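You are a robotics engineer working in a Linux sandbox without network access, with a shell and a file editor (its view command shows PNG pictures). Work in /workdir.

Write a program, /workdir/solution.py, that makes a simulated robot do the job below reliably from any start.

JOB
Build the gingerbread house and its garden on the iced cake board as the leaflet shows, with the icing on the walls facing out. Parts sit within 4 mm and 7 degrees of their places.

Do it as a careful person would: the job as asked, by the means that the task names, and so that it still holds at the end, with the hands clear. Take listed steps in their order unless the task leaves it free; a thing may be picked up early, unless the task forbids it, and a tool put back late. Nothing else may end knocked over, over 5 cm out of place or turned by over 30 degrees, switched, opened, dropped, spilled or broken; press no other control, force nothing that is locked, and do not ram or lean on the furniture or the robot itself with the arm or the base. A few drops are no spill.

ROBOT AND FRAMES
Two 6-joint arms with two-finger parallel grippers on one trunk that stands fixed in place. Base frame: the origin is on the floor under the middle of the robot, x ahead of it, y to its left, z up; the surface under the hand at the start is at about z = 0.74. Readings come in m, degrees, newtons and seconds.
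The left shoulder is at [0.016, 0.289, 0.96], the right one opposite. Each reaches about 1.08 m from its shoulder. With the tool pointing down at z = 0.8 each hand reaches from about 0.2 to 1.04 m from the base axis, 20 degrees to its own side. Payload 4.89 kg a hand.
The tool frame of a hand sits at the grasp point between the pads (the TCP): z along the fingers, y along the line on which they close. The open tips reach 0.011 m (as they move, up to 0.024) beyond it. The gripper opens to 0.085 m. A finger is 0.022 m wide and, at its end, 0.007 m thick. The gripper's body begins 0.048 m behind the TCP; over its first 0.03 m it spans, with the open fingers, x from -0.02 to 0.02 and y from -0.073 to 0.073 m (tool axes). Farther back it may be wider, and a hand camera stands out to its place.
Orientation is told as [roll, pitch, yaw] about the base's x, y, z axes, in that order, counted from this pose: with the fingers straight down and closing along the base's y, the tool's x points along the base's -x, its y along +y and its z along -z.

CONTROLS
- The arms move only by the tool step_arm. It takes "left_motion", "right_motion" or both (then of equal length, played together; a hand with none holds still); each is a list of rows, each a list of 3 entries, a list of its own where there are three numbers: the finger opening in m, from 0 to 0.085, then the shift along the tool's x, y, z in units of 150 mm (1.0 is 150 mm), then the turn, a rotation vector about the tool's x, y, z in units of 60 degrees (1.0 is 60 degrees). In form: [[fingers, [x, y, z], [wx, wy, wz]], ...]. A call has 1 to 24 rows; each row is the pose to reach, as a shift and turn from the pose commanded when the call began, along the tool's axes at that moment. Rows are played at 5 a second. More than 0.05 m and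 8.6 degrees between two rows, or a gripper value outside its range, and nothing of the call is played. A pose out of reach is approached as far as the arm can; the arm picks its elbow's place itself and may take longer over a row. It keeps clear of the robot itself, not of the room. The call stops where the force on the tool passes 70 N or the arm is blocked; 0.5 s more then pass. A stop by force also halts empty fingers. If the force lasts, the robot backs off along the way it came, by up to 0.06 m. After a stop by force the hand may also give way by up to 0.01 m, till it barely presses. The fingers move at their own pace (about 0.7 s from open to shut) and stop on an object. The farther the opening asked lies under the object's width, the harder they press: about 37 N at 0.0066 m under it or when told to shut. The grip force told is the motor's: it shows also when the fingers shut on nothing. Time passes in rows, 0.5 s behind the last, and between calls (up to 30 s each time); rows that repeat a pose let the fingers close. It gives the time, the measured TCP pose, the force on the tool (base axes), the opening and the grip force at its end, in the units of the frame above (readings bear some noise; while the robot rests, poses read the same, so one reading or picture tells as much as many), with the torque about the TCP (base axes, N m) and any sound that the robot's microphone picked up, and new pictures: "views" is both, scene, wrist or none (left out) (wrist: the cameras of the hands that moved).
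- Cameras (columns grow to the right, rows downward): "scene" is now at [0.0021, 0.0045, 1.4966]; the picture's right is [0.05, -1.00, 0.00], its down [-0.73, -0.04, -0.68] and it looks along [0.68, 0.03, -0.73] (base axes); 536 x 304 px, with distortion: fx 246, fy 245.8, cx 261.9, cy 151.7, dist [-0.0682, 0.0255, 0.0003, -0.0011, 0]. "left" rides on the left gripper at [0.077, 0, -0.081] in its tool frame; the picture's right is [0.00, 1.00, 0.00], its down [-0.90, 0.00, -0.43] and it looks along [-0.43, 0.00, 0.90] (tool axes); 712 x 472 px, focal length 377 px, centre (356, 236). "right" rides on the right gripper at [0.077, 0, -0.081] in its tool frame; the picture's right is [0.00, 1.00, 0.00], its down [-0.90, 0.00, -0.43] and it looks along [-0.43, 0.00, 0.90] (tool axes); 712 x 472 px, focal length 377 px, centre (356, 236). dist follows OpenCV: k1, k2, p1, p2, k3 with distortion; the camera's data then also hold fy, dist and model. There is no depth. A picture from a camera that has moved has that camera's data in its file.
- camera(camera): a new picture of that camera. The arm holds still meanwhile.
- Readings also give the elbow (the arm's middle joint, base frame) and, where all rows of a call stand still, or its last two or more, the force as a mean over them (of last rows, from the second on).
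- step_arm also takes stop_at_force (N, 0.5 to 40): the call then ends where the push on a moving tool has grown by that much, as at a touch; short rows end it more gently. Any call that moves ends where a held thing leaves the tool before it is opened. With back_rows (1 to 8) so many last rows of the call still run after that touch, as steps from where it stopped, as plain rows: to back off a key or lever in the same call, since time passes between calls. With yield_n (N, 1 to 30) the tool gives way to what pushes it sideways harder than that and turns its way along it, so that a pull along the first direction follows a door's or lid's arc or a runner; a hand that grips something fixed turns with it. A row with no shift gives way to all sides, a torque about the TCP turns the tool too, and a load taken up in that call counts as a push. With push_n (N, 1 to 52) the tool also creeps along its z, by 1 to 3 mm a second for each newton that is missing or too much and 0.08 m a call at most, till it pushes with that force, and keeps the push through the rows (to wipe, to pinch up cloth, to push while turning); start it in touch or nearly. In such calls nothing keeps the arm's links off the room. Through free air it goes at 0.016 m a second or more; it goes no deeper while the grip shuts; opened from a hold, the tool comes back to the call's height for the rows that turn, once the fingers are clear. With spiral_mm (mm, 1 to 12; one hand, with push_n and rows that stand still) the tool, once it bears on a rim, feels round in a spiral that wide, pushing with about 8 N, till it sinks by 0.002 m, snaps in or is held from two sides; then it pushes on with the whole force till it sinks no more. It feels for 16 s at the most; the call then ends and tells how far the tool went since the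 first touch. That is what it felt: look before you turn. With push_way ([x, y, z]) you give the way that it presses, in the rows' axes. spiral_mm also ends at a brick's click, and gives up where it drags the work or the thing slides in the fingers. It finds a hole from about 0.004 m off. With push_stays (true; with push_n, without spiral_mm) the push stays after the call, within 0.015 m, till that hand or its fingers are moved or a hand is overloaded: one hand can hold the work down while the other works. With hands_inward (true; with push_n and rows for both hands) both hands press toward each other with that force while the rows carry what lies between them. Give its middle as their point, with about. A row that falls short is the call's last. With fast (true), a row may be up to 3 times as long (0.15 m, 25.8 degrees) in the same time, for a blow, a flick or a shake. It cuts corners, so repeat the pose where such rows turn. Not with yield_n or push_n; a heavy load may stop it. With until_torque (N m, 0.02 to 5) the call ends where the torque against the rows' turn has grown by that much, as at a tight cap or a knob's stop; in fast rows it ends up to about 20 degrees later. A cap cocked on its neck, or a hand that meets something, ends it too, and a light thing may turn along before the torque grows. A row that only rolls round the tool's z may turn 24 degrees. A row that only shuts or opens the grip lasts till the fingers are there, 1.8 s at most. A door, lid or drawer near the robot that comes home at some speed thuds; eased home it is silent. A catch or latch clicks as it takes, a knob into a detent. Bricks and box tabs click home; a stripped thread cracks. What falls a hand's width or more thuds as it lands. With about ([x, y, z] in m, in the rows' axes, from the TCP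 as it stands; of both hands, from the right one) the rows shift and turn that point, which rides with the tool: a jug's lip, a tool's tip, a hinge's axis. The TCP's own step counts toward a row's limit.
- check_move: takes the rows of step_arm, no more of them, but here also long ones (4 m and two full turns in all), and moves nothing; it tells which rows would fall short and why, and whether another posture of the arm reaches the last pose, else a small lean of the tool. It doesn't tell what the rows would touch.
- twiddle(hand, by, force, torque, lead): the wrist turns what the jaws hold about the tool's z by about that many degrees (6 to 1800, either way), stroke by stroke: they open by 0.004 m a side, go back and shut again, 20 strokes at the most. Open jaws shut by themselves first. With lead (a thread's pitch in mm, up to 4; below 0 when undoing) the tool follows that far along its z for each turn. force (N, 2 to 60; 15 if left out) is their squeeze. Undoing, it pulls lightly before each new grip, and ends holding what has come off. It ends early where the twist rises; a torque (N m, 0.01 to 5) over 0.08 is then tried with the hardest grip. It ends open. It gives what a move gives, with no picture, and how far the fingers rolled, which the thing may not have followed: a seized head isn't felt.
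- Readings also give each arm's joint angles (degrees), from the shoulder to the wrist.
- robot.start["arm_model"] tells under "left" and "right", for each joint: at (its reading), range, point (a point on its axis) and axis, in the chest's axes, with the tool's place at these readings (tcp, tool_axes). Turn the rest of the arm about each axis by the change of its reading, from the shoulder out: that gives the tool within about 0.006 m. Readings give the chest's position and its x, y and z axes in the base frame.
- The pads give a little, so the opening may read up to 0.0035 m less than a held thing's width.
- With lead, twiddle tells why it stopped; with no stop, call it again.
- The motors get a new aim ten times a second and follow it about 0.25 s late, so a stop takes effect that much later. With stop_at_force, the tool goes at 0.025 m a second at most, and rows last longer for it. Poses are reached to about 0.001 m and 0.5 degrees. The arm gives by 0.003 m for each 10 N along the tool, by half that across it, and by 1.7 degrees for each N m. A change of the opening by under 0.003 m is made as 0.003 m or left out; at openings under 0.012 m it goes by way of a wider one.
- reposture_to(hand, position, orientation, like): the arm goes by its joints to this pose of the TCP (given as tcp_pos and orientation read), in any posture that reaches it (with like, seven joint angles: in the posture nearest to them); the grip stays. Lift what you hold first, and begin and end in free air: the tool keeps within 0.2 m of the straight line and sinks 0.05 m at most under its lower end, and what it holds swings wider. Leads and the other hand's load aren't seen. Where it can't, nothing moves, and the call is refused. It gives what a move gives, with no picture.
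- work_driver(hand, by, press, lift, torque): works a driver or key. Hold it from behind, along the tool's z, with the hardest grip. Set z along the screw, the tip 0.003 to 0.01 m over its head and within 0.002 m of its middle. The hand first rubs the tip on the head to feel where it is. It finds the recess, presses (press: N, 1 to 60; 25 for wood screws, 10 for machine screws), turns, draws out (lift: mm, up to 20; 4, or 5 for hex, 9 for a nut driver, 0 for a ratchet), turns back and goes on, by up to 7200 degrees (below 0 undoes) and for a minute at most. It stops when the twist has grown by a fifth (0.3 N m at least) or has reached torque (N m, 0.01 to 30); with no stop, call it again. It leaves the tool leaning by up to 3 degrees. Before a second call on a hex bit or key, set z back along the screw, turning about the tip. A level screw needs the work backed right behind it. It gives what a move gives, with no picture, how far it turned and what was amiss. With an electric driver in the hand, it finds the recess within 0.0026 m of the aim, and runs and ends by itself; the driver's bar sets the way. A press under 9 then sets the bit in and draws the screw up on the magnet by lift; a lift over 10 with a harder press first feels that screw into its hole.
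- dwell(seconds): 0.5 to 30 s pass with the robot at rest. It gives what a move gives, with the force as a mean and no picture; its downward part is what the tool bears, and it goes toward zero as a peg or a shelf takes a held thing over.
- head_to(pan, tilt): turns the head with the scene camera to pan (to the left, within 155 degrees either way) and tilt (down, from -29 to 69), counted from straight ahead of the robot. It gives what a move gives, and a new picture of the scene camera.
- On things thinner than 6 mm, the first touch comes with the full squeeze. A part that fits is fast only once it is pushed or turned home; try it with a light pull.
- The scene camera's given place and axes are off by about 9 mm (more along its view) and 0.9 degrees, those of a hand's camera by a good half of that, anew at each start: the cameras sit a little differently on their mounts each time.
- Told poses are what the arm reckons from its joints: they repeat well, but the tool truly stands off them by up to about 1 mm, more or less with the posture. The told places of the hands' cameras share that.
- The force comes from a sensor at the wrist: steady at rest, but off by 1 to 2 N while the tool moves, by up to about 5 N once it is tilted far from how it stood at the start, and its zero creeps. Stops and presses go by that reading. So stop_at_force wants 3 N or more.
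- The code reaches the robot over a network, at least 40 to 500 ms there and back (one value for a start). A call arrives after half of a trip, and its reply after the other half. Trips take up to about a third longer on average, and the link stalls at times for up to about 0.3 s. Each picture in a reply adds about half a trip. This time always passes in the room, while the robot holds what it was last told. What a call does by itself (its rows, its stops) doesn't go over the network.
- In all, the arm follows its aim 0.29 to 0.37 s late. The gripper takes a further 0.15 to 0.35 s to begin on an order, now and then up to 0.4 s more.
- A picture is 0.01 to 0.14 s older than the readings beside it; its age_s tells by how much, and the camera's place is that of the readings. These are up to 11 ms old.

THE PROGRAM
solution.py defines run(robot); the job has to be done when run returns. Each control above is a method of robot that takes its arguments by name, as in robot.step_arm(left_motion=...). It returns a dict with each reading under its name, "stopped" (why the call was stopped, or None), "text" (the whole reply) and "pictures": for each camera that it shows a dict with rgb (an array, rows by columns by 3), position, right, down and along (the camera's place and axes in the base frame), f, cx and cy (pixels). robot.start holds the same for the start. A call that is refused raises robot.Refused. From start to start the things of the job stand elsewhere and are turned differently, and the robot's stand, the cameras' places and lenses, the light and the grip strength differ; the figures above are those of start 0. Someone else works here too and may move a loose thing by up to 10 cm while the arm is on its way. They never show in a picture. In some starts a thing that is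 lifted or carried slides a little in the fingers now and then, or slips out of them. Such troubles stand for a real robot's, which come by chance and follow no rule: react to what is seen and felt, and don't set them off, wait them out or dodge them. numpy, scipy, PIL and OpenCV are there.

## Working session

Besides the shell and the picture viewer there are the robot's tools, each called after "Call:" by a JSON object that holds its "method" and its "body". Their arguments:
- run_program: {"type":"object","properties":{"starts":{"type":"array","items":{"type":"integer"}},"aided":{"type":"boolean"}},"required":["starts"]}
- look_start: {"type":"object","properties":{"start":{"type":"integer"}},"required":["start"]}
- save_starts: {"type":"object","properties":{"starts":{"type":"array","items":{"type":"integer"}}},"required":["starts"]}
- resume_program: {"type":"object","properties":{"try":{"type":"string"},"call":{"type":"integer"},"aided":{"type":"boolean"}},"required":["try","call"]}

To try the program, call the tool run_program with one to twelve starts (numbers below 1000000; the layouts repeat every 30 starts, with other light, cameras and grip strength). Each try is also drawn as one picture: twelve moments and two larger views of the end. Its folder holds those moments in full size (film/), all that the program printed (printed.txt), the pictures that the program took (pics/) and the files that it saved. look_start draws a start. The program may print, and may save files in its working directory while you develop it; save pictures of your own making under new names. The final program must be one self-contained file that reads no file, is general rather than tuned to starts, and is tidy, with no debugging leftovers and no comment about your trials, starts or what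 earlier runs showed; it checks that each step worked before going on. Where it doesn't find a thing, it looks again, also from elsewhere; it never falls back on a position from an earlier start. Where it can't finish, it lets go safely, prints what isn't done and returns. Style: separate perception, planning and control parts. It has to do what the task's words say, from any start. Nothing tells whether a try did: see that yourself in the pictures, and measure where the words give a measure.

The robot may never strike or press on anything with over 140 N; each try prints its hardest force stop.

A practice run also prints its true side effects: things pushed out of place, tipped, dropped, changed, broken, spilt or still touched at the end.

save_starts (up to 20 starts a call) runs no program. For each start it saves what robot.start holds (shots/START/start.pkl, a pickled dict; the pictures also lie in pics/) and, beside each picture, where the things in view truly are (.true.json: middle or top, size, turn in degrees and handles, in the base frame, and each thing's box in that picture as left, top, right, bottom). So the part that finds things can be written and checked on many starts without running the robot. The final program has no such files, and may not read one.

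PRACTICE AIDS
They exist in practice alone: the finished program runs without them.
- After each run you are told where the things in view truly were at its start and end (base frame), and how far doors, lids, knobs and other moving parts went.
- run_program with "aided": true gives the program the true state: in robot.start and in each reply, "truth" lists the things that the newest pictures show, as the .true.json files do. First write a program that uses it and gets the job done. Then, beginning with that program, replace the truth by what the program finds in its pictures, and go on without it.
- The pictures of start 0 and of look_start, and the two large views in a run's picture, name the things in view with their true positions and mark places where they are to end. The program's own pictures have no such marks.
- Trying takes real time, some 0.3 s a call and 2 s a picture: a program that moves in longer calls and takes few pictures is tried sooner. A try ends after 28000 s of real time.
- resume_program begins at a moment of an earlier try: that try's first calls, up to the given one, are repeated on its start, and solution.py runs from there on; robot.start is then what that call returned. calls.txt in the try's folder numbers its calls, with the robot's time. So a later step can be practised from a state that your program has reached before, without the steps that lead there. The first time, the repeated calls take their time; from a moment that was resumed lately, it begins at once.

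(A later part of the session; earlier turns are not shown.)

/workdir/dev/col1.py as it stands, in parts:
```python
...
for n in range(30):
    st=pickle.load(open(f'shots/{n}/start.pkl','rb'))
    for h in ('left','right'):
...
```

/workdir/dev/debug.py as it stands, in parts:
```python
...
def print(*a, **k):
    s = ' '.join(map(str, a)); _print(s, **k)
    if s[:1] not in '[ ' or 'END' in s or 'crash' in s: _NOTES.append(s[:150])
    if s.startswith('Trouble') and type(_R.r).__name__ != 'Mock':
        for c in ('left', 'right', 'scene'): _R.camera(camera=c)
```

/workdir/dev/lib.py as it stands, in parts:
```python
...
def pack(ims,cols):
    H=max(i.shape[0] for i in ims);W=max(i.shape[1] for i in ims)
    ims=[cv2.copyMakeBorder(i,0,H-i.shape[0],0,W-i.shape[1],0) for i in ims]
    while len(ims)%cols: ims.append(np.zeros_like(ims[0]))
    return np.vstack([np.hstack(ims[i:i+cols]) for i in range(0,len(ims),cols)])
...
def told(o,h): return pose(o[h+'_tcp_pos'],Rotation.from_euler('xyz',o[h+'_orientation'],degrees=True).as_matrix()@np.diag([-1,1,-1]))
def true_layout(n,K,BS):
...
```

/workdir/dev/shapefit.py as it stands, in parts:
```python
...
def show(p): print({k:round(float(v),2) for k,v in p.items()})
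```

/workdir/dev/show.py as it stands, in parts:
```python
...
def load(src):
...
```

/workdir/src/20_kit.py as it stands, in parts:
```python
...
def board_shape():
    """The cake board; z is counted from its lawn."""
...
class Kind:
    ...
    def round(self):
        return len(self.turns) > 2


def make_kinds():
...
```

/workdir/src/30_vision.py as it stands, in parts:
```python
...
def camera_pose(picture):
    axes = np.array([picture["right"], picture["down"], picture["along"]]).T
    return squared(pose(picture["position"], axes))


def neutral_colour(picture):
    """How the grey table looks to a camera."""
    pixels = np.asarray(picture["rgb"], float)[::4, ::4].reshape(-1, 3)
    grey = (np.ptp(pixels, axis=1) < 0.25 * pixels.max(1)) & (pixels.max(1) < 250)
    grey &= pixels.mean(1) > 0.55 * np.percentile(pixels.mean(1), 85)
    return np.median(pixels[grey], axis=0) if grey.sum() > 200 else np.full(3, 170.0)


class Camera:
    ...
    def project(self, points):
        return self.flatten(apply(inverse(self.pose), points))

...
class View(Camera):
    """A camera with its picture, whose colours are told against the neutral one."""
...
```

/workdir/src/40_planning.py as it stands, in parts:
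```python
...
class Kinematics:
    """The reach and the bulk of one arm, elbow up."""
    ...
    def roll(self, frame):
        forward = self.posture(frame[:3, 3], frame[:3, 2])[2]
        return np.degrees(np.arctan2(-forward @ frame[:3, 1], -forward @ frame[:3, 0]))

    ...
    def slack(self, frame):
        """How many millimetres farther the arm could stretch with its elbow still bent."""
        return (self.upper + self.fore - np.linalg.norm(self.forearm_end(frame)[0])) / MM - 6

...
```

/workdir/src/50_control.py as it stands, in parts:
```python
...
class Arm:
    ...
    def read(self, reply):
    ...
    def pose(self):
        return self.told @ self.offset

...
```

View /workdir/runs/028_start181/film.png

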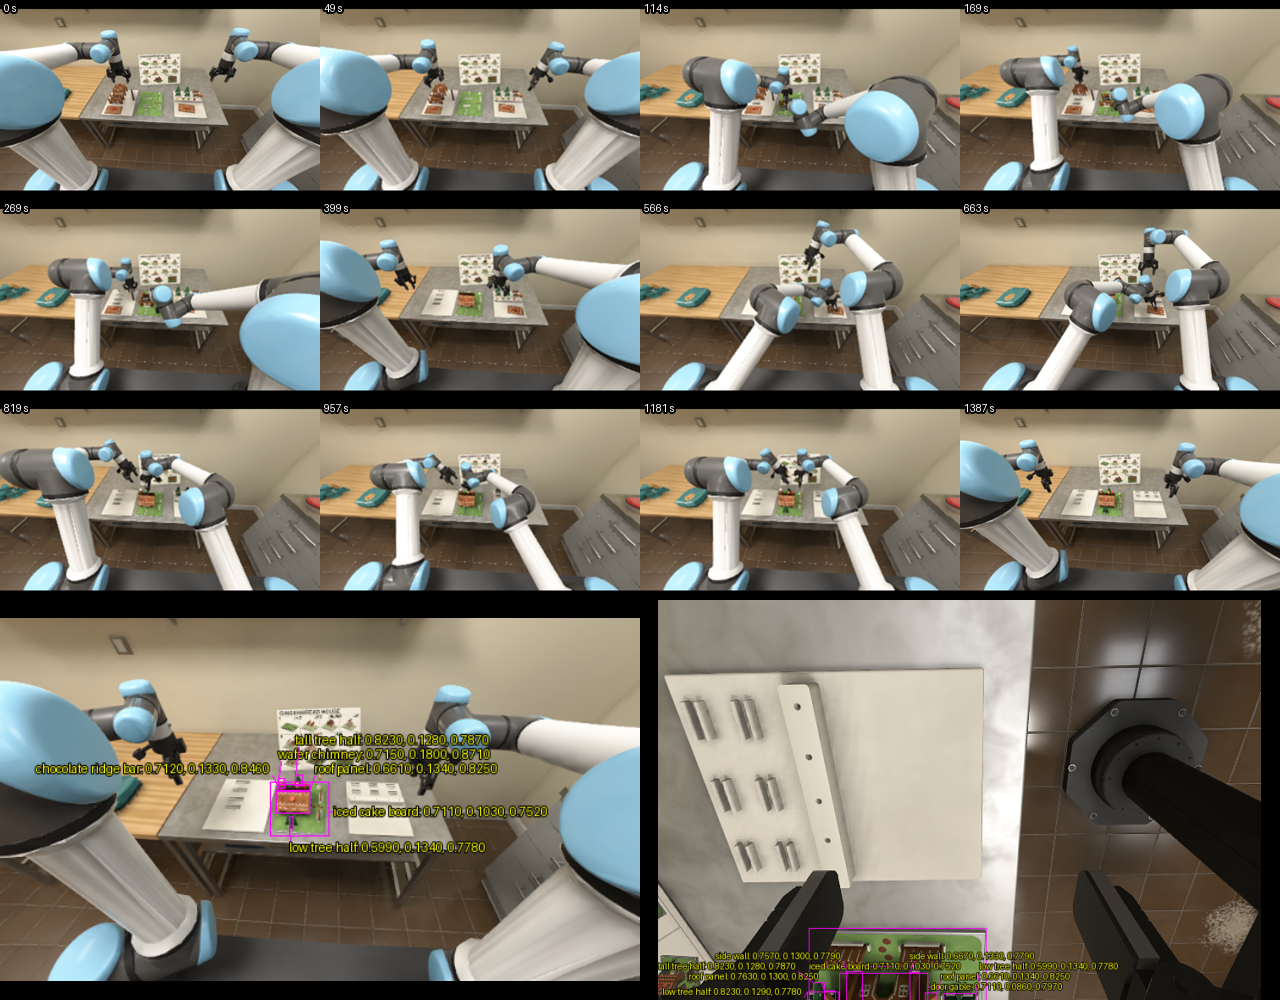

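```bash
cd /workdir; cat dev/tr.py; cat dev/lib.py | head -60; grep -v '^@@' runs/028_start181/printed.txt | awk '/^\[162 /,/^\[303 /' | grep -v search | cut -c1-170 | head -60
```

```text
"""estimates against the truth in aided runs"""
import sys; _a=sys.argv[1:]; _n=__name__; __name__='x'
exec(open('/workdir/dev/show.py').read()); __name__=_n
NM={'ridge bar':'chocolate ridge bar','chimney':'wafer chimney','lollipop':'swirl lollipop'}
def truth_of(log,calls,name,mid):
    nm='gumdrop' if 'gumdrop' in name else NM.get(name,name); T=[]
    for c in calls:
        t=log[c][3].get('truth') or []
        T+=[x for x in (t['things'] if isinstance(t,dict) else t) if x['name']==nm]
    T=[t for t in T if np.linalg.norm(np.array(t['centre'])-mid)<.015]
    return min(T,key=lambda t:np.linalg.norm(np.array(t['centre'])-mid)) if T else None
def runs(a): return [os.path.basename(d) for p in a for d in sorted(glob.glob(f'/workdir/runs/{p}*')) if '@@' in open(d+'/printed.txt').read()]
if __name__=='__main__':
    E={}
    for r in runs(_a):
        log,SN,get=load(r)
        for label,vs,bp,parts,holders in SN:
            if not label.startswith('measure'): continue
            calls=[int(v[0].split('_')[0]) for v in vs]
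            for n,p,s in parts:
                if s!='held': continue
                mid=apply(p,K[n].shape.middle); t=truth_of(log,calls,n,mid); tb=truth_of(log,calls,'iced cake board',bp[:3,3])
                if t is None: continue
                e=(mid-t['centre'])*1000; tilt=np.degrees(np.arccos(min(1,p[2,2]))); E.setdefault(n,[]).append([*e,tilt-t['tilt']])
                if np.hypot(*e[:2])>2 or abs(tilt-t['tilt'])>2.5: print(r,calls,n,e,'tilt',round(tilt,1),t['tilt'])
    for n,e in E.items(): e=np.array(e); print(f'{n:16}',len(e),'mean',e.mean(0),'sd',e.std(0),'max',np.abs(e).max(0))
import glob,pickle,time
for f in sorted(glob.glob('/workdir/src/*.py')): exec(compile(open(f).read(),f,'exec'))
np.set_printoptions(precision=2,suppress=True,linewidth=160)
def draw(view,bodies,scene,sc=2,crop=None,reach=3):
    im=cv2.resize(np.clip(view.rgb[:,:,::-1]*170,0,255).astype(np.uint8),None,fx=sc,fy=sc,interpolation=cv2.INTER_CUBIC)
    for b in bodies:
        o=Outline(view,b,scene); o.match(reach); e=o.errors()
        for p,f,r in zip(o.pixels(),o.found,e):
            c=(255,0,255) if not f else (255,255,0) if abs(r)<0.7 else (0,255,255) if r>0 else (255,0,0)
            cv2.circle(im,tuple(np.round(((p+.5)*sc-.5)*16).astype(int)),20,c,-1,cv2.LINE_AA,4)
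    if crop is not None:
        c,w,h=crop; c=np.clip(view.project(c),[w/2,h/2],view.size-[w/2,h/2]); x,y=((c-[w/2,h/2])*sc).astype(int); im=im[y:y+int(h*sc),x:x+int(w*sc)]
    return im
def pack(ims,cols):
    H=max(i.shape[0] for i in ims);W=max(i.shape[1] for i in ims)
    ims=[cv2.copyMakeBorder(i,0,H-i.shape[0],0,W-i.shape[1],0) for i in ims]
    while len(ims)%cols: ims.append(np.zeros_like(ims[0]))
    return np.vstack([np.hstack(ims[i:i+cols]) for i in range(0,len(ims),cols)])
def six(T): return np.r_[T[:3,3]*1000,np.degrees(turn_vector(T[:3,:3]))]
import json
def told(o,h): return pose(o[h+'_tcp_pos'],Rotation.from_euler('xyz',o[h+'_orientation'],degrees=True).as_matrix()@np.diag([-1,1,-1]))
def true_layout(n,K,BS):
    T={}
    for f in glob.glob(f'/workdir/shots/{n%30}/pics/*.true.json'):
        for t in json.load(open(f))['things']: T[(t['name'],tuple(t['centre']))]=t
    g=lambda nm:[t for t in T.values() if t['name']==nm]
    P=lambda t,z:pose([*t['centre'][:2],z])@turn(Z,t['yaw'])
    board=Body(BS,P(g('iced cake board')[0],.748)); parts=[]
    def add(nm,F): parts.append(Part(K[nm].shape,F,K[nm]))
    for nm in('side wall','door gable','window gable'):
        for t in g(nm): add(nm,P(t,.75))
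    for t in g('roof panel'): add('roof panel',P(t,.75)@shift(y=6.4))
    add('ridge bar',P(g('chocolate ridge bar')[0],.75)@turn(Z,90))
    F=P(g('wafer chimney')[0],.75)
    for nm,x,y,z in (('chimney',0,0,23),('yellow gumdrop',-50,0,23),('green gumdrop',50,0,23),('red gumdrop',100,0,23),('lollipop',150,0,3),('low tree half',-35,65,0),('low tree half',50,65,0),('tall tree half',-35,115,0),('tall tree half',50,115,0),('fence',135,65,0),('fence',135,115,0)): add(nm,F@shift(x,y,z))
    return board,parts
def render(cam,bodies,sc=1):
    """z-buffer: returns colour id, body index, shade"""
    W,H=cam.size*sc; dep=np.zeros((H,W),np.float32); col=np.full((H,W),-1,np.int8); own=np.full((H,W),-1,np.int16); sh=np.ones((H,W),np.float32)
    f=cam.focal*sc; c=(cam.centre+.5)*sc-.5; U=((np.arange(W)-c[0])/f).astype(np.float32); Vv=((np.arange(H)-c[1])/f).astype(np.float32)
    for i,b in enumerate(bodies):
        T=inverse(cam.pose)@b.pose
        for s in b.shape.solids:
            L=apply(T,s.vertices)
            if L[:,2].min()<.01: continue
            F=L[:,:2]/L[:,2:]*f+c
            if F[:,0].max()<0 or F[:,1].max()<0 or F[:,0].min()>W or F[:,1].min()>H: continue
            Nn=s.normal@T[:3,:3].T; d=np.sum(Nn*apply(T,s.anchor),1); up=s.normal@b.pose[2,:3]
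            if not hasattr(s,'lps'):
                s.lps=[]
                for k in range(len(d)):
                    e=np.flatnonzero(s.face==k); cut=[j+1 for j in range(len(e)-1) if s.head[e[j]]!=s.tail[e[j+1]]]; s.lps.append(np.split(s.tail[e],cut))
            for k in np.flatnonzero(d<-1e-6):
                P=F[s.lps[k][0]]; x0,y0=np.maximum(np.floor(P.min(0)).astype(int),0); x1,y1=np.minimum(np.ceil(P.max(0)).astype(int)+1,(W,H))
                if x1<=x0 or y1<=y0: continue
                m=np.zeros((y1-y0,x1-x0),np.uint8); cv2.fillPoly(m,[np.round((F[l]-(x0,y0))*16).astype(np.int32) for l in s.lps[k]],1,8,4)
                iz=np.minimum((np.float32(Nn[k,0]/d[k])*U[x0:x1]+np.float32(Nn[k,2]/d[k]))+np.float32(Nn[k,1]/d[k])*Vv[y0:y1,None],np.float32(1/L[s.lps[k][0],2].min()))
                w=np.s_[y0:y1,x0:x1]; m=(m>0)&(iz>dep[w]); dep[w][m]=iz[m]; col[w][m]=s.colour; own[w][m]=i; sh[w][m]=.78+.22*up[k]
    return col,own,sh
PAL={WHITE:(235,235,235),BLACK:(0,0,0),LAWN:(90,200,140),GINGER:(30,100,190),CHOCOLATE:(160,40,100),AMBER:(255,200,0),GREEN:(0,110,0),RED:(0,0,255),YELLOW:(0,255,255)}
[162 361s c35]    rel [-1.5 -1.5 -0.3 -0.3 -0.3 -0.2] slid [2.5 0.3] agr 0.85 0.50 cov 0.97 board 0.94 0.83 off 0.8 0.7
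[162 361s c36] PLAN 6 roof panel left lean 14 at [ 1.9  2.8 33.9] rolls -3 -27 cost 16.3
Trouble: the roof panel isn't where it was.
[177 399s c39] PLAN 6 roof panel left lean 14 at [ 0.7  3.3 33.9] rolls 24 -3 cost 18.1
Trouble: the left arm has no free way.
[190 424s c42] PLAN 6 roof panel left lean 27 at [ 6.2  1.2 34.4] rolls -48 -76 cost 18.7
[197 445s c42]    pick agr 0.94 cov 0.96 err [-0.   0.3  0.1  0.1  0.1  0. ]
[199 448s c42]    fingers 20.65 21.2 2.2
Trouble: the left arm has no free way.
[219 502s c61] PLAN 6 roof panel left lean 27 at [ 5.3  3.5 34.4] rolls -23 -50 cost 19.2
Trouble: the left arm has no free way.
[229 538s c77] PLAN 6 roof panel left lean 27 at [ 6.2  1.2 34.4] rolls 132 104 cost 19.4
[238 563s c78]    pick agr 0.96 cov 0.99 err [ 0.2  0.5  0.7 -0.4 -0.1  0. ]
[240 566s c78]    fingers 20.65 21.6 1.5
[242 570s c78]    fingers 20.65 21.2 2.7
Trouble: the left arm has no free way.
[261 619s c96] PLAN 6 roof panel left lean 27 at [ 3.5  5.3 34.4] rolls 0 -26 cost 20.2
Trouble: the left arm has no free way.
[265 625s c97] PLAN 7 chimney right lean 14 at [ 1.9 -2.8 45.9] rolls 27 29 cost 7.0
Trouble: the right arm has no free way.
[273 657s c114] PLAN 7 chimney right lean 14 at [ 0.7 -3.3 45.9] rolls 3 6 cost 7.0
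Trouble: the right arm has no free way.
[280 690s c135] PLAN 7 chimney right lean 14 at [ 2.8 -1.9 45.9] rolls 51 53 cost 7.1
[290 719s c136]    pick agr 0.76 cov 0.93 err [-0.2  0.3  0.4  0.2  0.2 -0. ]
[292 722s c136]    fingers 19.75 20.4 1.6
[296 731s c137]    rel [-0.1  1.2 21.9  0.9  2.4 -0. ] slid [ 1.8 -0.1 -0.6 -0.1 -2.3  0.2] agr 0.78 0.89 cov 0.88 board 0.91 0.72 off 0.9 0.4
[300 738s c138]    rel [-0.2 -0.2  0.2  0.1 -0.2 -0. ] slid [ 1.8 -0.1 -0.6 -0.1 -2.1  0.3] agr 0.81 0.86 cov 0.88 board 0.91 0.69 off 0.8 0.4
[303 743s c139]    rel [-0.4 -0.1  0.2 -0.2 -1.1  0. ] slid [1.8 1.1] agr 0.72 0.86 cov 0.91 board 0.91 0.74 off 0.9 0.5
```

```bash
cd /workdir; cat dev/mock.py
```

```text
import sys,os
exec(open('/workdir/dev/lib.py').read())
RGB={WHITE:(1.25,1.25,1.22),BLACK:(.17,.16,.15),LAWN:(.7,.92,.53),BROWN:(.7,.47,.36),GINGER:(.85,.54,.32),CHOCOLATE:(.5,.38,.33),AMBER:(.9,.65,.34),GREEN:(.31,.58,.34),RED:(1.2,.42,.35),YELLOW:(1.25,1.03,.24)}
NOM=pose([.077,0,-.081],np.array([[0,1,0],[-.9026,0,-.4305],[-.4305,0,.9026]]).T); NOM[:3,:3]=Rotation.from_matrix(NOM[:3,:3]).as_matrix()
def iced(k):
    ex=[]
    for side,(x0,x1),(z0,z1),on in k.icing:
        if on:
            for s in (-1,1):
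                for z in np.linspace(z0+1,z1-1,3): ex.append(block((min(s*x0,s*x1),side*4-.5,z-1.4),(max(s*x0,s*x1),side*4+.5,z+1.4),WHITE))
                for x in np.linspace(x0+1,x1-1,2): ex.append(block((s*x-1.2,side*4-.5,z0),(s*x+1.2,side*4+.5,z1),WHITE))
    return Shape(k.shape.solids+ex) if ex else k.shape
class Mock:
    offline=True
    class Refused(Exception): pass
    def __init__(s,n,events=()):
        s.rng=np.random.default_rng(n); st=pickle.load(open(f'/workdir/shots/{n%30}/start.pkl','rb')); s.st=st; s.events=list(events)
        s.K=make_kinds(); s.places=make_places(s.K); s.board,s.parts=true_layout(n,s.K,board_shape()); s.holders=[Body(p.kind.holder,p.pose) for p in s.parts if p.kind.holder]; s.home={p:p.pose for p in s.parts}; s.look={k:iced(k) for k in s.K.values()}
        H=('left','right'); s.cmd={h:told(st,h) for h in H}; s.tcp=dict(s.cmd); s.open={h:85. for h in H}; s.held={h:None for h in H}; s.t=0; s.pics=0; s.calls=0; s.store={}
        s.mount={h:NOM@pose(s.rng.normal(0,.004,3),spin(s.rng.normal(0,.006,3))) for h in H}; s.kin={h:Kinematics(st['arm_model'][h],pose([0,0,.96])) for h in H}
        s.start={**st,**s.reply(H)}; s.start['pictures']['scene']=st['pictures']['scene']; s.hits=[]
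    def true(s,h): p=s.tcp[h][:3,3]; return pose(.0005*np.sin(p[[1,2,0]]*7+(h=='left')*2+s.tcp[h][:3,0]))@s.tcp[h]
    def pic(s,h):
        s.pics+=1; T=s.tcp[h]@NOM; d=dict(position=T[:3,3],right=T[:3,0],down=T[:3,1],along=T[:3,2],f=376.8,cx=356.,cy=236.,rgb=np.zeros((472,712,3)))
        col,own,sh=render(Camera(d,s.true(h)@s.mount[h]),[s.board]+s.holders+[Body(s.look[p.kind],p.pose) for p in s.parts]+[Body(hand_shape(round(s.open[g])),s.true(g)) for g in s.tcp],2)
        im=np.array([RGB[c] for c in range(10)]+[(1,1,1)],np.float32)[col]*sh[:,:,None]
        im=cv2.GaussianBlur(cv2.resize(im,(712,472),interpolation=cv2.INTER_AREA),(0,0),.7)*np.float32([180,170,158]); d['rgb']=np.clip(im,0,255).astype(np.uint8); s.store[f'{s.calls:03d}_{h}']=cv2.imencode('.png',d['rgb'][:,:,::-1])[1]; return d
    def reply(s,cams=(),stopped=None):
        o=dict(stopped=stopped,time_s=s.t,pictures={h:s.pic(h) for h in cams})
        for h,T in s.tcp.items():
            o[h+'_tcp_pos']=np.round(T[:3,3],4).tolist(); o[h+'_orientation']=np.round(Rotation.from_matrix(T[:3,:3]*(-1,1,-1)).as_euler('xyz',degrees=True),1).tolist()
            o[h+'_opening']=s.open[h]*MM; o[h+'_gripper_force']=3.5*bool(s.held[h]); o[h+'_force']=[0,0,0]
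        return o
    def head_to(s,pan,tilt): s.calls+=1; return {'pictures':{'scene':s.st['pictures']['scene']}}
    def camera(s,camera): s.t+=.4; s.calls+=1; return s.reply([camera])
    def step_arm(s,views=None,stop_at_force=None,**kw):
        s.calls+=1; (k,rows),=kw.items(); h=k[:-7]; C=s.cmd[h]; assert len(rows)<=24; prev=np.eye(4); stopped=None
        for op,d,w in rows:
            D=pose(np.array(d)*.15,spin(np.radians(np.array(w)*60))); a,b=gap(prev,D); prev=D
            if a>.05 or b>8.6 or not 0<=op<=.085: raise s.Refused(f'{a} {b} {op}')
        for op,d,w in rows:
            T=C@pose(np.array(d)*.15,spin(np.radians(np.array(w)*60))); moved=gap(T,s.cmd[h])[0]; s.t+=max(.2,moved/.025*bool(stop_at_force)); op/=MM
            if s.kin[h].slack(T)<-6 or abs(s.kin[h].roll(T))>175: print('MOCK unreachable',h); break
            if moved>1e-5 or gap(T,s.cmd[h])[1]>.01: s.tcp[h]=pose(-.0005*unit(T[:3,3]-s.cmd[h][:3,3])+s.rng.normal(0,.0001,3))@T
            s.cmd[h]=T; F=s.true(h)
            if s.held[h]:
                p,hold=s.held[h]; p.pose=F@hold
                if op>s.open[h]+1:
                    s.held[h]=None; s.open[h]=op
                    if not any(s.held.values()): s.settle(p)
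            elif op<s.open[h]:
                was=s.open[h]; s.open[h]=op; s.t+=.5
                for p in s.parts:
                    L=apply(inverse(F),p.cloud())/MM; L=L[(abs(L[:,0])<11)&(L[:,2]<tip_reach(op))&(L[:,2]>tip_reach(op)-38)&(abs(L[:,1])<was/2)]
                    if len(L) and np.ptp(L[:,1])>op:
                        g=min(p.kind.grips+getattr(p.kind,'spare_grips',[]),key=lambda g:gap(p.pose@g.frame,F)[1]+gap(p.pose@g.frame,F)[0]*1000); s.open[h]=g.width-.2; hold=inverse(F)@p.pose
                        s.held[h]=(p,between_pads(hold,g) if len(p.kind.turns)<3 else shift(y=-(L[:,1].max()+L[:,1].min())/2)@hold)
            else: s.open[h]=op
            for e in list(s.events):
                r=e(s,h)
                if r: s.events.remove(e); stopped=r if isinstance(r,str) else None
            for p in s.parts:
                if s.held[h] and p is s.held[h][0]: continue
                if np.linalg.norm(p.middle()-F[:3,3])<.22:
                    if box_distance(apply(inverse(F),p.cloud()),round(s.open[h])).min()<.01: s.hits.append((s.calls,h,p.kind.name))
                    if s.held[h] and not stop_at_force and moved>.009 and cKDTree(p.cloud()).query(s.held[h][0].cloud()[::3],distance_upper_bound=.003)[0].min()<.003: s.hits.append((s.calls,'load',p.kind.name))
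            if stopped: break
        s.t+=.8; return s.reply([h] if views else [],stopped)
    def settle(s,p):
        for pl in s.places:
            if pl.kind is p.kind:
                I=nearest_turn(p.kind,s.board.pose@pl.pose,p.pose); e=six(inverse(I)@p.pose)
                if np.linalg.norm(e[:3])<6: s.errs.append(np.abs(e)); p.pose=I@shift(*np.clip(e[:2],-.6,.6),0); return
        print('MOCK let go elsewhere',p.kind.name,six(p.pose))
def ev_move(name,dx,dy,a):
    def e(s,h):
        for p in s.parts:
            if p.kind.name.startswith(name) and not s.held[h] and s.open[h]<80 and s.t>60 and np.linalg.norm(p.middle()-s.tcp[h][:3,3])<.1:
                m=pose(p.middle()); p.pose=shift(dx,dy)@m@turn(Z,a)@inverse(m)@p.pose; print('EVENT moved',name); return True
    return e
def ev_board(dx,dy,a,cond):
    def e(s,h):
        if cond(s,h):
            M=shift(dx,dy)@s.board.pose@turn(Z,a)@inverse(s.board.pose)
            for p in [p for p in s.parts if np.all(np.abs(apply(inverse(s.board.pose),p.middle())[:2])<(.145,.105)) and not any(x and x[0] is p for x in s.held.values())]+[s.board]: p.pose=M@p.pose
            print('EVENT board'); return True
    return e
def ev_slip(name,where=None,told=True,height=.006):
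    def e(s,h):
        if s.held[h] and s.held[h][0].kind.name.startswith(name):
            p=s.held[h][0]
            if p.pose[2,3]>s.home[p][2,3]+height:
                s.held[h]=None; p.pose=s.home[p] if where is None else where(s,p); print('EVENT slip',name)
                return 'the held thing left the tool' if told else True
    return e
def ev_knock(name,d):
    def e(s,h):
        for p in s.parts:
            if p.kind.name.startswith(name) and not any(s.held.values()) and gap(p.pose,s.home[p])[0]>.1:
                p.pose=p.pose@d; print('EVENT knock',name); return True
    return e
def lying(rot,x,y,a,z=0):
    def f(s,p):
        T=turn(Z,a)@rot@pose(-p.shape.middle); c=s.board.pose[:3,3]
        return pose([c[0]+x,c[1]+y,.74+z*MM-apply(T,p.shape.corners)[:,2].min()])@T
    return f
EV={'':lambda:[],
 'a':lambda:[ev_move('ridge',-60,10,30),ev_move('roof',-8,3,5),ev_slip('door'),ev_slip('green',told=False),ev_slip('fence',told=False),ev_knock('low',shift(0,5,2))],
 'b':lambda:[ev_board(-40,20,10,lambda s,h:s.calls==3),ev_board(20,-25,-5,lambda s,h:s.held[h] and s.tcp[h][2,3]>.86),ev_board(-30,10,8,lambda s,h:len(s.errs)==12 and s.held[h]),ev_knock('roof',shift(5,0,3))],
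}
if os.path.exists('/workdir/dev/events.py'): exec(open('/workdir/dev/events.py').read())
if __name__=='__main__':
    exec(open('/workdir/dev/debug.py').read())
    for a in sys.argv[1:]:
        n,_,ev=a.partition(':'); n=int(n)
        m=Mock(n,EV[ev]()); m.errs=[]; t=time.time()
        try: run(m)
        finally: pickle.dump((m.store,_SN),open(f'/tmp/mock{n}.pkl','wb')); _SN.clear()
        print('MOCK',n,'placed',len(m.errs),'maxerr',np.max(m.errs,0) if m.errs else 0,'sim',round(m.t),'pics',m.pics,'calls',m.calls,'hits',sorted(set(m.hits)),'real',round(time.time()-t),flush=True)
```

```bash
cd /workdir; export OMP_NUM_THREADS=1 OPENBLAS_NUM_THREADS=1; cat dev/show.py; nproc; cat > dev/poses.py <<'E'
import sys; _a=sys.argv[1:]; _n=__name__; __name__='x'
exec(open('/workdir/dev/show.py').read()); __name__=_n
log,SN,get=load(_a[0]); st=log[0][3]
kin={h:Kinematics(st['arm_model'][h],pose([0,0,.96])) for h in('left','right')}
for c in range(int(_a[1]),int(_a[2])+1):
    n,name,kw,o=log[c]
    for h in kin:
        if h+'_motion' in kw:
            T=told(o,h); print(n,h[0],kw[h+'_motion'][1],np.round(T[:3,3]*1000).astype(int),'z',T[:3,2],'roll',round(kin[h].roll(T)),'slack',round(kin[h].slack(T)),'op',round(o[h+'_opening']*1000),'V' if kw.get('views') else '')
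E
python dev/poses.py 028_start181 160 284
```

```text
"""python dev/show.py RUN|mock.pkl call [call..] : overlays of snapshots"""
import sys,zlib,base64,os
exec(open('/workdir/dev/lib.py').read())
K=make_kinds(); BS=board_shape()
def load(src):
    if src.endswith('.pkl'):
        store,SN=pickle.load(open(src,'rb'))
        return None,SN,lambda tag:dict(rgb=cv2.imdecode(store[tag],1)[:,:,::-1],f=376.8,cx=356.,cy=236.)
    d=glob.glob(f'/workdir/runs/{src}*')[0]
    z=''.join(l[2:].strip() for l in open(d+'/printed.txt') if l.startswith('@@'))
    log,SN=pickle.loads(zlib.decompress(base64.b85decode(z)))
    files={c:sorted(glob.glob(f'{d}/pics/*_{c}.png'),key=lambda f:int(os.path.basename(f).split('_')[0])) for c in('left','right','scene')}; m={}
    for n,name,kw,o in log:
        for c in o['pictures']:
            if files[c]: m[f'{n:03d}_{c}']=files[c].pop(0)
    get=lambda tag:loadpic(m[tag]); get.files=m
    return log,SN,get
def rebuild(ent,get):
    label,vs,bp,parts,holders=ent
    board=Body(BS,bp); ps=[Part(K[n].shape,p,K[n]) for n,p,s in parts]; hs=[Body(K[n].holder,p) for n,p in holders]
    views=[View(get(t),p,ne,[Body(hand_shape(o),q) for o,q in hands]) for t,p,ne,hands in vs]
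    for p,(n,_,s) in zip(ps,parts): p.state=s
    for v,e in zip(views,vs): v.tag=e[0]
    return views,board,ps,hs
if __name__=='__main__':
    log,SN,get=load(sys.argv[1]); ims=[]; sc=float(os.environ.get('SC',1)); crop=os.environ.get('CROP')
    for want in map(int,sys.argv[2:]):
        ent=min((e for e in SN if e[1]),key=lambda e:abs(max(int(v[0].split('_')[0]) for v in e[1])-want))
        views,board,ps,hs=rebuild(ent,get); print(ent[0],[v.tag for v in views])
        f=[p for p in ps if p.state=='held'] or [p for p in ps if p.state=='built'][-1:] or [board]
        for v in views: ims.append(draw(v,[] if os.environ.get('RAW') else [board]+ps,[board]+ps+hs,sc,(f[0].middle(),*map(int,crop.split(','))) if crop else None))
    cv2.imwrite('/workdir/v/a.png',pack(ims,int(os.environ.get('COLS',2))))
1
160 l 2 [654 133 847] z [ 0.64 -0.01 -0.77] roll 103 slack 384 op 32 
161 l 6 [633 134 871] z [ 0.64 -0.01 -0.77] roll 104 slack 401 op 32 V
163 r 10 [ 591 -297 1009] z [ 0.  0. -1.] roll 90 slack 293 op 85 
164 l 19 [ 645 -198  815] z [ 0.18 -0.16 -0.97] roll -4 slack 123 op 35 
165 r 17 [ 798  -23 1064] z [-0.06  0.29 -0.96] roll 86 slack 27 op 85 
170 l 21 [ 590  504 1008] z [-0. -0. -1.] roll -4 slack 301 op 35 
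171 r 9 [ 591 -296 1008] z [ 0.01  0.   -1.  ] roll 86 slack 295 op 85 
172 l 2 [ 591  503 1009] z [-0. -0. -1.] roll -3 slack 299 op 35 
173 r 2 [ 590 -296 1008] z [-0.  0. -1.] roll 86 slack 293 op 85 
174 r 5 [ 612 -309 1000] z [ 0.06  0.16 -0.99] roll 72 slack 306 op 85 V
175 r 9 [ 618 -216 1023] z [-0.12 -0.02 -0.99] roll 8 slack 213 op 85 V
176 r 7 [ 519 -179  984] z [ 0.29 -0.04 -0.95] roll -25 slack 396 op 85 V
177 r 8 [ 593 -110  999] z [ 0.1  -0.14 -0.98] roll -76 slack 242 op 85 V
178 r 5 [ 591 -297 1008] z [ 0.01  0.   -1.  ] roll -76 slack 295 op 85 
182 l 2 [ 591  504 1008] z [-0. -0. -1.] roll -3 slack 300 op 35 
183 r 2 [ 591 -296 1008] z [-0. -0. -1.] roll -76 slack 292 op 85 
184 l 2 [ 591  504 1008] z [-0. -0. -1.] roll -3 slack 300 op 35 
185 r 2 [ 591 -296 1008] z [-0.  0. -1.] roll -76 slack 293 op 85 
186 r 21 [ 622 -391  999] z [ 0.02  0.17 -0.98] roll 96 slack 290 op 85 
187 r 1 [ 622 -391  999] z [ 0.02  0.17 -0.98] roll 96 slack 290 op 85 V
188 r 9 [ 606 -300 1024] z [-0.1  -0.05 -0.99] roll 30 slack 245 op 85 V
189 r 7 [ 500 -291  983] z [ 0.29  0.03 -0.96] roll 7 slack 460 op 85 V
190 r 8 [ 554 -205  999] z [ 0.14 -0.11 -0.98] roll -52 slack 327 op 85 V
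191 r 4 [ 591 -296 1009] z [ 0.  0. -1.] roll -52 slack 294 op 85 
192 l 18 [ 633 -256  810] z [ 0.01 -0.45 -0.89] roll -49 slack 113 op 35 
193 r 21 [ 760  -89 1120] z [-0.11  0.56 -0.82] roll 68 slack 74 op 85 
194 r 10 [800 -42 945] z [-0.13  0.67 -0.73] roll 96 slack 101 op 85 
196 l 7 [ 635 -269  788] z [ 0.03 -0.45 -0.89] roll -48 slack 105 op 35 
197 l 3 [ 635 -271  784] z [ 0.02 -0.45 -0.89] roll -48 slack 103 op 35 
198 l 2 [ 635 -271  784] z [ 0.02 -0.45 -0.89] roll -48 slack 103 op 28 
199 l 2 [ 635 -271  784] z [ 0.02 -0.45 -0.89] roll -48 slack 103 op 21 
200 l 9 [ 635 -271  825] z [ 0.02 -0.45 -0.89] roll -48 slack 101 op 21 
202 r 20 [ 591 -296 1009] z [-0. -0. -1.] roll 90 slack 292 op 85 
206 r 2 [ 590 -296 1008] z [-0. -0. -1.] roll 90 slack 294 op 85 
207 l 2 [ 635 -271  825] z [ 0.02 -0.45 -0.89] roll -48 slack 101 op 21 
208 l 5 [ 636 -271  810] z [ 0.03 -0.45 -0.89] roll -47 slack 103 op 21 
209 l 2 [ 635 -270  809] z [ 0.02 -0.45 -0.89] roll -48 slack 102 op 21 
210 l 2 [ 635 -271  809] z [ 0.02 -0.45 -0.89] roll -48 slack 102 op 21 
211 l 14 [ 635 -271  785] z [ 0.03 -0.45 -0.89] roll -48 slack 104 op 21 
212 l 2 [ 635 -271  785] z [ 0.03 -0.45 -0.89] roll -48 slack 104 op 32 
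213 l 5 [ 634 -256  813] z [ 0.03 -0.45 -0.89] roll -49 slack 114 op 32 
214 r 2 [ 591 -296 1008] z [-0. -0. -1.] roll 90 slack 293 op 85 
215 r 2 [ 591 -296 1008] z [ 0.01 -0.   -1.  ] roll 90 slack 295 op 85 
216 r 8 [ 568 -366  999] z [ 0.11  0.14 -0.98] roll 63 slack 358 op 85 V
217 r 9 [ 522 -278 1052] z [ 0.09  0.01 -1.  ] roll -1 slack 339 op 85 V
218 r 12 [ 445 -186  908] z [ 0.6  -0.27 -0.75] roll -47 slack 527 op 85 V
219 r 4 [ 429 -165  958] z [ 0.49 -0.26 -0.83] roll -55 slack 479 op 85 V
220 r 17 [ 590 -297 1009] z [ 0.  0. -1.] roll -55 slack 294 op 85 
224 r 2 [ 591 -296 1008] z [ 0.  0. -1.] roll -55 slack 294 op 85 
225 r 2 [ 591 -296 1009] z [ 0.  0. -1.] roll -55 slack 293 op 85 
226 r 19 [ 609 -388  999] z [ 0.05  0.17 -0.98] roll 89 slack 307 op 85 V
227 r 9 [ 590 -301 1070] z [-0.12 -0.04 -0.99] roll 24 slack 228 op 85 V
228 r 7 [ 501 -273  984] z [ 0.29 -0.   -0.96] roll -4 slack 450 op 85 V
229 r 5 [ 456 -216 1004] z [ 0.36 -0.11 -0.93] roll -33 slack 454 op 85 V
230 l 21 [ 636 -256  812] z [ 0.01 -0.45 -0.89] roll 116 slack 112 op 36 
231 l 3 [ 636 -256  812] z [ 0.01 -0.45 -0.89] roll 132 slack 111 op 36 
232 r 21 [ 777  -34 1154] z [-0.06  0.29 -0.96] roll 87 slack 6 op 85 
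233 r 5 [ 798  -23 1063] z [-0.06  0.29 -0.96] roll 86 slack 28 op 85 
235 l 7 [ 635 -270  789] z [ 0.01 -0.45 -0.89] roll 132 slack 102 op 36 
236 l 3 [ 635 -271  785] z [ 0.02 -0.45 -0.89] roll 133 slack 103 op 36 
237 l 2 [ 636 -271  785] z [ 0.02 -0.46 -0.89] roll 132 slack 103 op 36 
238 l 2 [ 635 -272  784] z [ 0.01 -0.45 -0.89] roll 132 slack 101 op 36 
239 l 2 [ 635 -272  785] z [ 0.01 -0.45 -0.89] roll 133 slack 101 op 28 
240 l 2 [ 635 -272  785] z [ 0.01 -0.45 -0.89] roll 133 slack 101 op 22 
241 l 2 [ 635 -272  785] z [ 0.01 -0.45 -0.89] roll 133 slack 101 op 28 
242 l 2 [ 635 -272  785] z [ 0.01 -0.45 -0.89] roll 133 slack 101 op 21 
243 l 9 [ 635 -272  826] z [ 0.01 -0.45 -0.89] roll 133 slack 100 op 21 
245 r 15 [ 590 -295 1078] z [-0.  0. -1.] roll 86 slack 251 op 85 
249 r 2 [ 591 -295 1079] z [-0.  0. -1.] roll 86 slack 251 op 85 
250 l 2 [ 636 -272  825] z [ 0.02 -0.45 -0.89] roll 132 slack 100 op 21 
251 l 5 [ 636 -272  809] z [ 0.02 -0.45 -0.89] roll 132 slack 101 op 21 
252 l 2 [ 636 -272  810] z [ 0.01 -0.45 -0.89] roll 132 slack 99 op 21 
253 l 14 [ 635 -272  785] z [ 0.02 -0.45 -0.89] roll 133 slack 102 op 21 
254 l 2 [ 635 -272  785] z [ 0.02 -0.45 -0.89] roll 133 slack 102 op 32 
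255 l 5 [ 634 -258  813] z [ 0.02 -0.45 -0.89] roll 132 slack 112 op 32 
256 r 3 [ 590 -296 1008] z [ 0. -0. -1.] roll 86 slack 295 op 85 
257 r 2 [ 591 -295 1008] z [ 0. -0. -1.] roll 86 slack 295 op 85 
258 r 6 [ 584 -379 1000] z [ 0.08  0.15 -0.98] roll 75 slack 337 op 85 V
259 r 9 [ 584 -290 1071] z [-0.12 -0.01 -0.99] roll 10 slack 229 op 85 V
260 r 7 [ 472 -234 1020] z [ 0.29 -0.07 -0.95] roll -25 slack 428 op 85 V
261 r 5 [ 421 -181  958] z [ 0.51 -0.22 -0.83] roll -48 slack 505 op 85 V
262 r 14 [ 589 -296 1009] z [-0. -0. -1.] roll -48 slack 294 op 85 
269 r 2 [ 591 -295 1009] z [-0. -0. -1.] roll -48 slack 293 op 85 
270 r 2 [ 590 -295 1008] z [-0. -0. -1.] roll -48 slack 294 op 85 
271 r 21 [ 685 -310 1041] z [ 0.07  0.16 -0.98] roll 71 slack 224 op 85 
272 r 1 [ 685 -310 1041] z [ 0.07  0.16 -0.98] roll 71 slack 224 op 85 V
273 r 16 [ 755 -177 1027] z [-0.32 -0.08 -0.95] roll 6 slack 30 op 85 V
277 r 12 [ 589 -296 1078] z [ 0. -0. -1.] roll 6 slack 252 op 85 
278 r 3 [ 590 -296 1008] z [ 0. -0. -1.] roll 6 slack 294 op 85 
279 r 14 [ 722 -320 1040] z [ 0.02  0.18 -0.98] roll 87 slack 179 op 85 V
280 r 15 [ 751 -176 1076] z [-0.28 -0.16 -0.95] roll 18 slack 14 op 85 V
281 l 21 [572 423 999] z [ 0.   -0.05 -1.  ] roll 95 slack 327 op 32 
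282 l 3 [ 590  504 1010] z [ 0.  0. -1.] roll 90 slack 301 op 32 
283 r 7 [ 740 -188  852] z [ 0.14  0.21 -0.97] roll 51 slack 242 op 35 
284 l 21 [700 344 979] z [-0.24 -0.41 -0.88] roll -59 slack 162 op 85 
```

```bash
cd /workdir; export OMP_NUM_THREADS=1 OPENBLAS_NUM_THREADS=1; rm -f v/a.png; cat runs/0[12]*/printed.txt | grep "isn't where" | sort | uniq -c; python - <<'E'
exec(open('/workdir/dev/lib.py').read())
K=make_kinds(); BS=board_shape(); ims=[]
for n in range(30):
    st=pickle.load(open(f'shots/{n}/start.pkl','rb')); p=st['pictures']['scene']; b,parts=true_layout(n,K,BS)
    v=View(p,camera_pose(p),neutral_colour(p)); im=np.ascontiguousarray(np.clip(v.rgb[:,:,::-1]*170,0,255).astype(np.uint8))
    for s in (-1,1):
        a,c=v.project(np.array([[.45,s*.62,.74],[.45,s*.62,1.05]])).astype(int); cv2.line(im,tuple(a),tuple(c),(0,0,255),2)
    cv2.putText(im,str(n),(5,25),0,.9,(0,255,255),2); ims.append(cv2.resize(im,(322,182),interpolation=cv2.INTER_AREA))
    print(n,np.round(b.pose[:2,3],2),np.round(st['left_tcp_pos'],2),np.round(st['right_tcp_pos'],2),end=' | ' if n%2==0 else '\n')
cv2.imwrite('v/a.png',pack(ims,5))
E
```

```text
      4 Trouble: the fence isn't where it was.
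      8 Trouble: the ridge bar isn't where it was.
      6 Trouble: the roof panel isn't where it was.
0 [0.66 0.03] [0.55 0.11 0.99] [ 0.66 -0.34  1.04] | 1 [0.71 0.1 ] [0.57 0.23 1.05] [ 0.67 -0.39  1.06]
2 [0.5  0.03] [0.54 0.15 1.08] [ 0.6  -0.42  1.02] | 3 [ 0.69 -0.08] [0.55 0.12 1.04] [ 0.65 -0.46  0.99]
4 [0.69 0.03] [0.55 0.13 1.02] [ 0.7  -0.33  1.04] | 5 [0.76 0.1 ] [0.57 0.18 1.08] [ 0.38 -0.63  1.  ]
6 [0.56 0.02] [0.55 0.13 1.08] [ 0.61 -0.43  0.99] | 7 [0.55 0.08] [0.65 0.26 1.05] [ 0.55 -0.24  1.07]
8 [0.64 0.03] [0.54 0.14 0.98] [ 0.51 -0.24  1.07] | 9 [0.58 0.03] [0.53 0.19 1.08] [ 0.53 -0.31  1.08]
10 [0.59 0.08] [0.67 0.19 0.99] [ 0.54 -0.27  1.05] | 11 [0.72 0.08] [0.54 0.17 0.99] [ 0.63 -0.36  1.05]
12 [ 0.71 -0.03] [0.55 0.09 1.  ] [ 0.53 -0.32  1.08] | 13 [0.57 0.04] [0.55 0.12 1.05] [ 0.61 -0.38  1.08]
14 [0.62 0.06] [0.53 0.17 1.05] [ 0.6  -0.28  1.05] | 15 [ 0.55 -0.02] [0.54 0.14 1.01] [ 0.5  -0.39  1.03]
16 [ 0.55 -0.02] [0.6  0.13 1.02] [ 0.49 -0.33  1.06] | 17 [ 0.63 -0.02] [0.62 0.11 1.07] [ 0.48 -0.34  1.05]
18 [ 0.61 -0.01] [0.55 0.1  1.02] [ 0.55 -0.41  0.99] | 19 [ 0.57 -0.06] [0.61 0.13 1.03] [ 0.54 -0.43  1.03]
20 [0.49 0.12] [0.53 0.19 1.  ] [ 0.69 -0.41  1.03] | 21 [0.65 0.08] [0.62 0.22 1.08] [ 0.58 -0.23  1.06]
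22 [0.5 0. ] [0.55 0.11 1.02] [ 0.66 -0.37  1.02] | 23 [0.64 0.03] [0.55 0.1  1.04] [ 0.63 -0.38  1.04]
24 [0.68 0.08] [0.59 0.22 1.05] [ 0.53 -0.3   1.02] | 25 [0.69 0.04] [0.71 0.25 0.98] [ 0.55 -0.38  1.03]
26 [0.54 0.08] [0.65 0.2  1.05] [ 0.54 -0.3   1.01] | 27 [0.66 0.05] [0.67 0.24 1.02] [ 0.63 -0.36  1.07]
28 [ 0.6  -0.04] [0.55 0.09 1.  ] [ 0.63 -0.49  1.01] | 29 [ 0.58 -0.07] [0.56 0.05 1.08] [ 0.54 -0.43  1.03]
```

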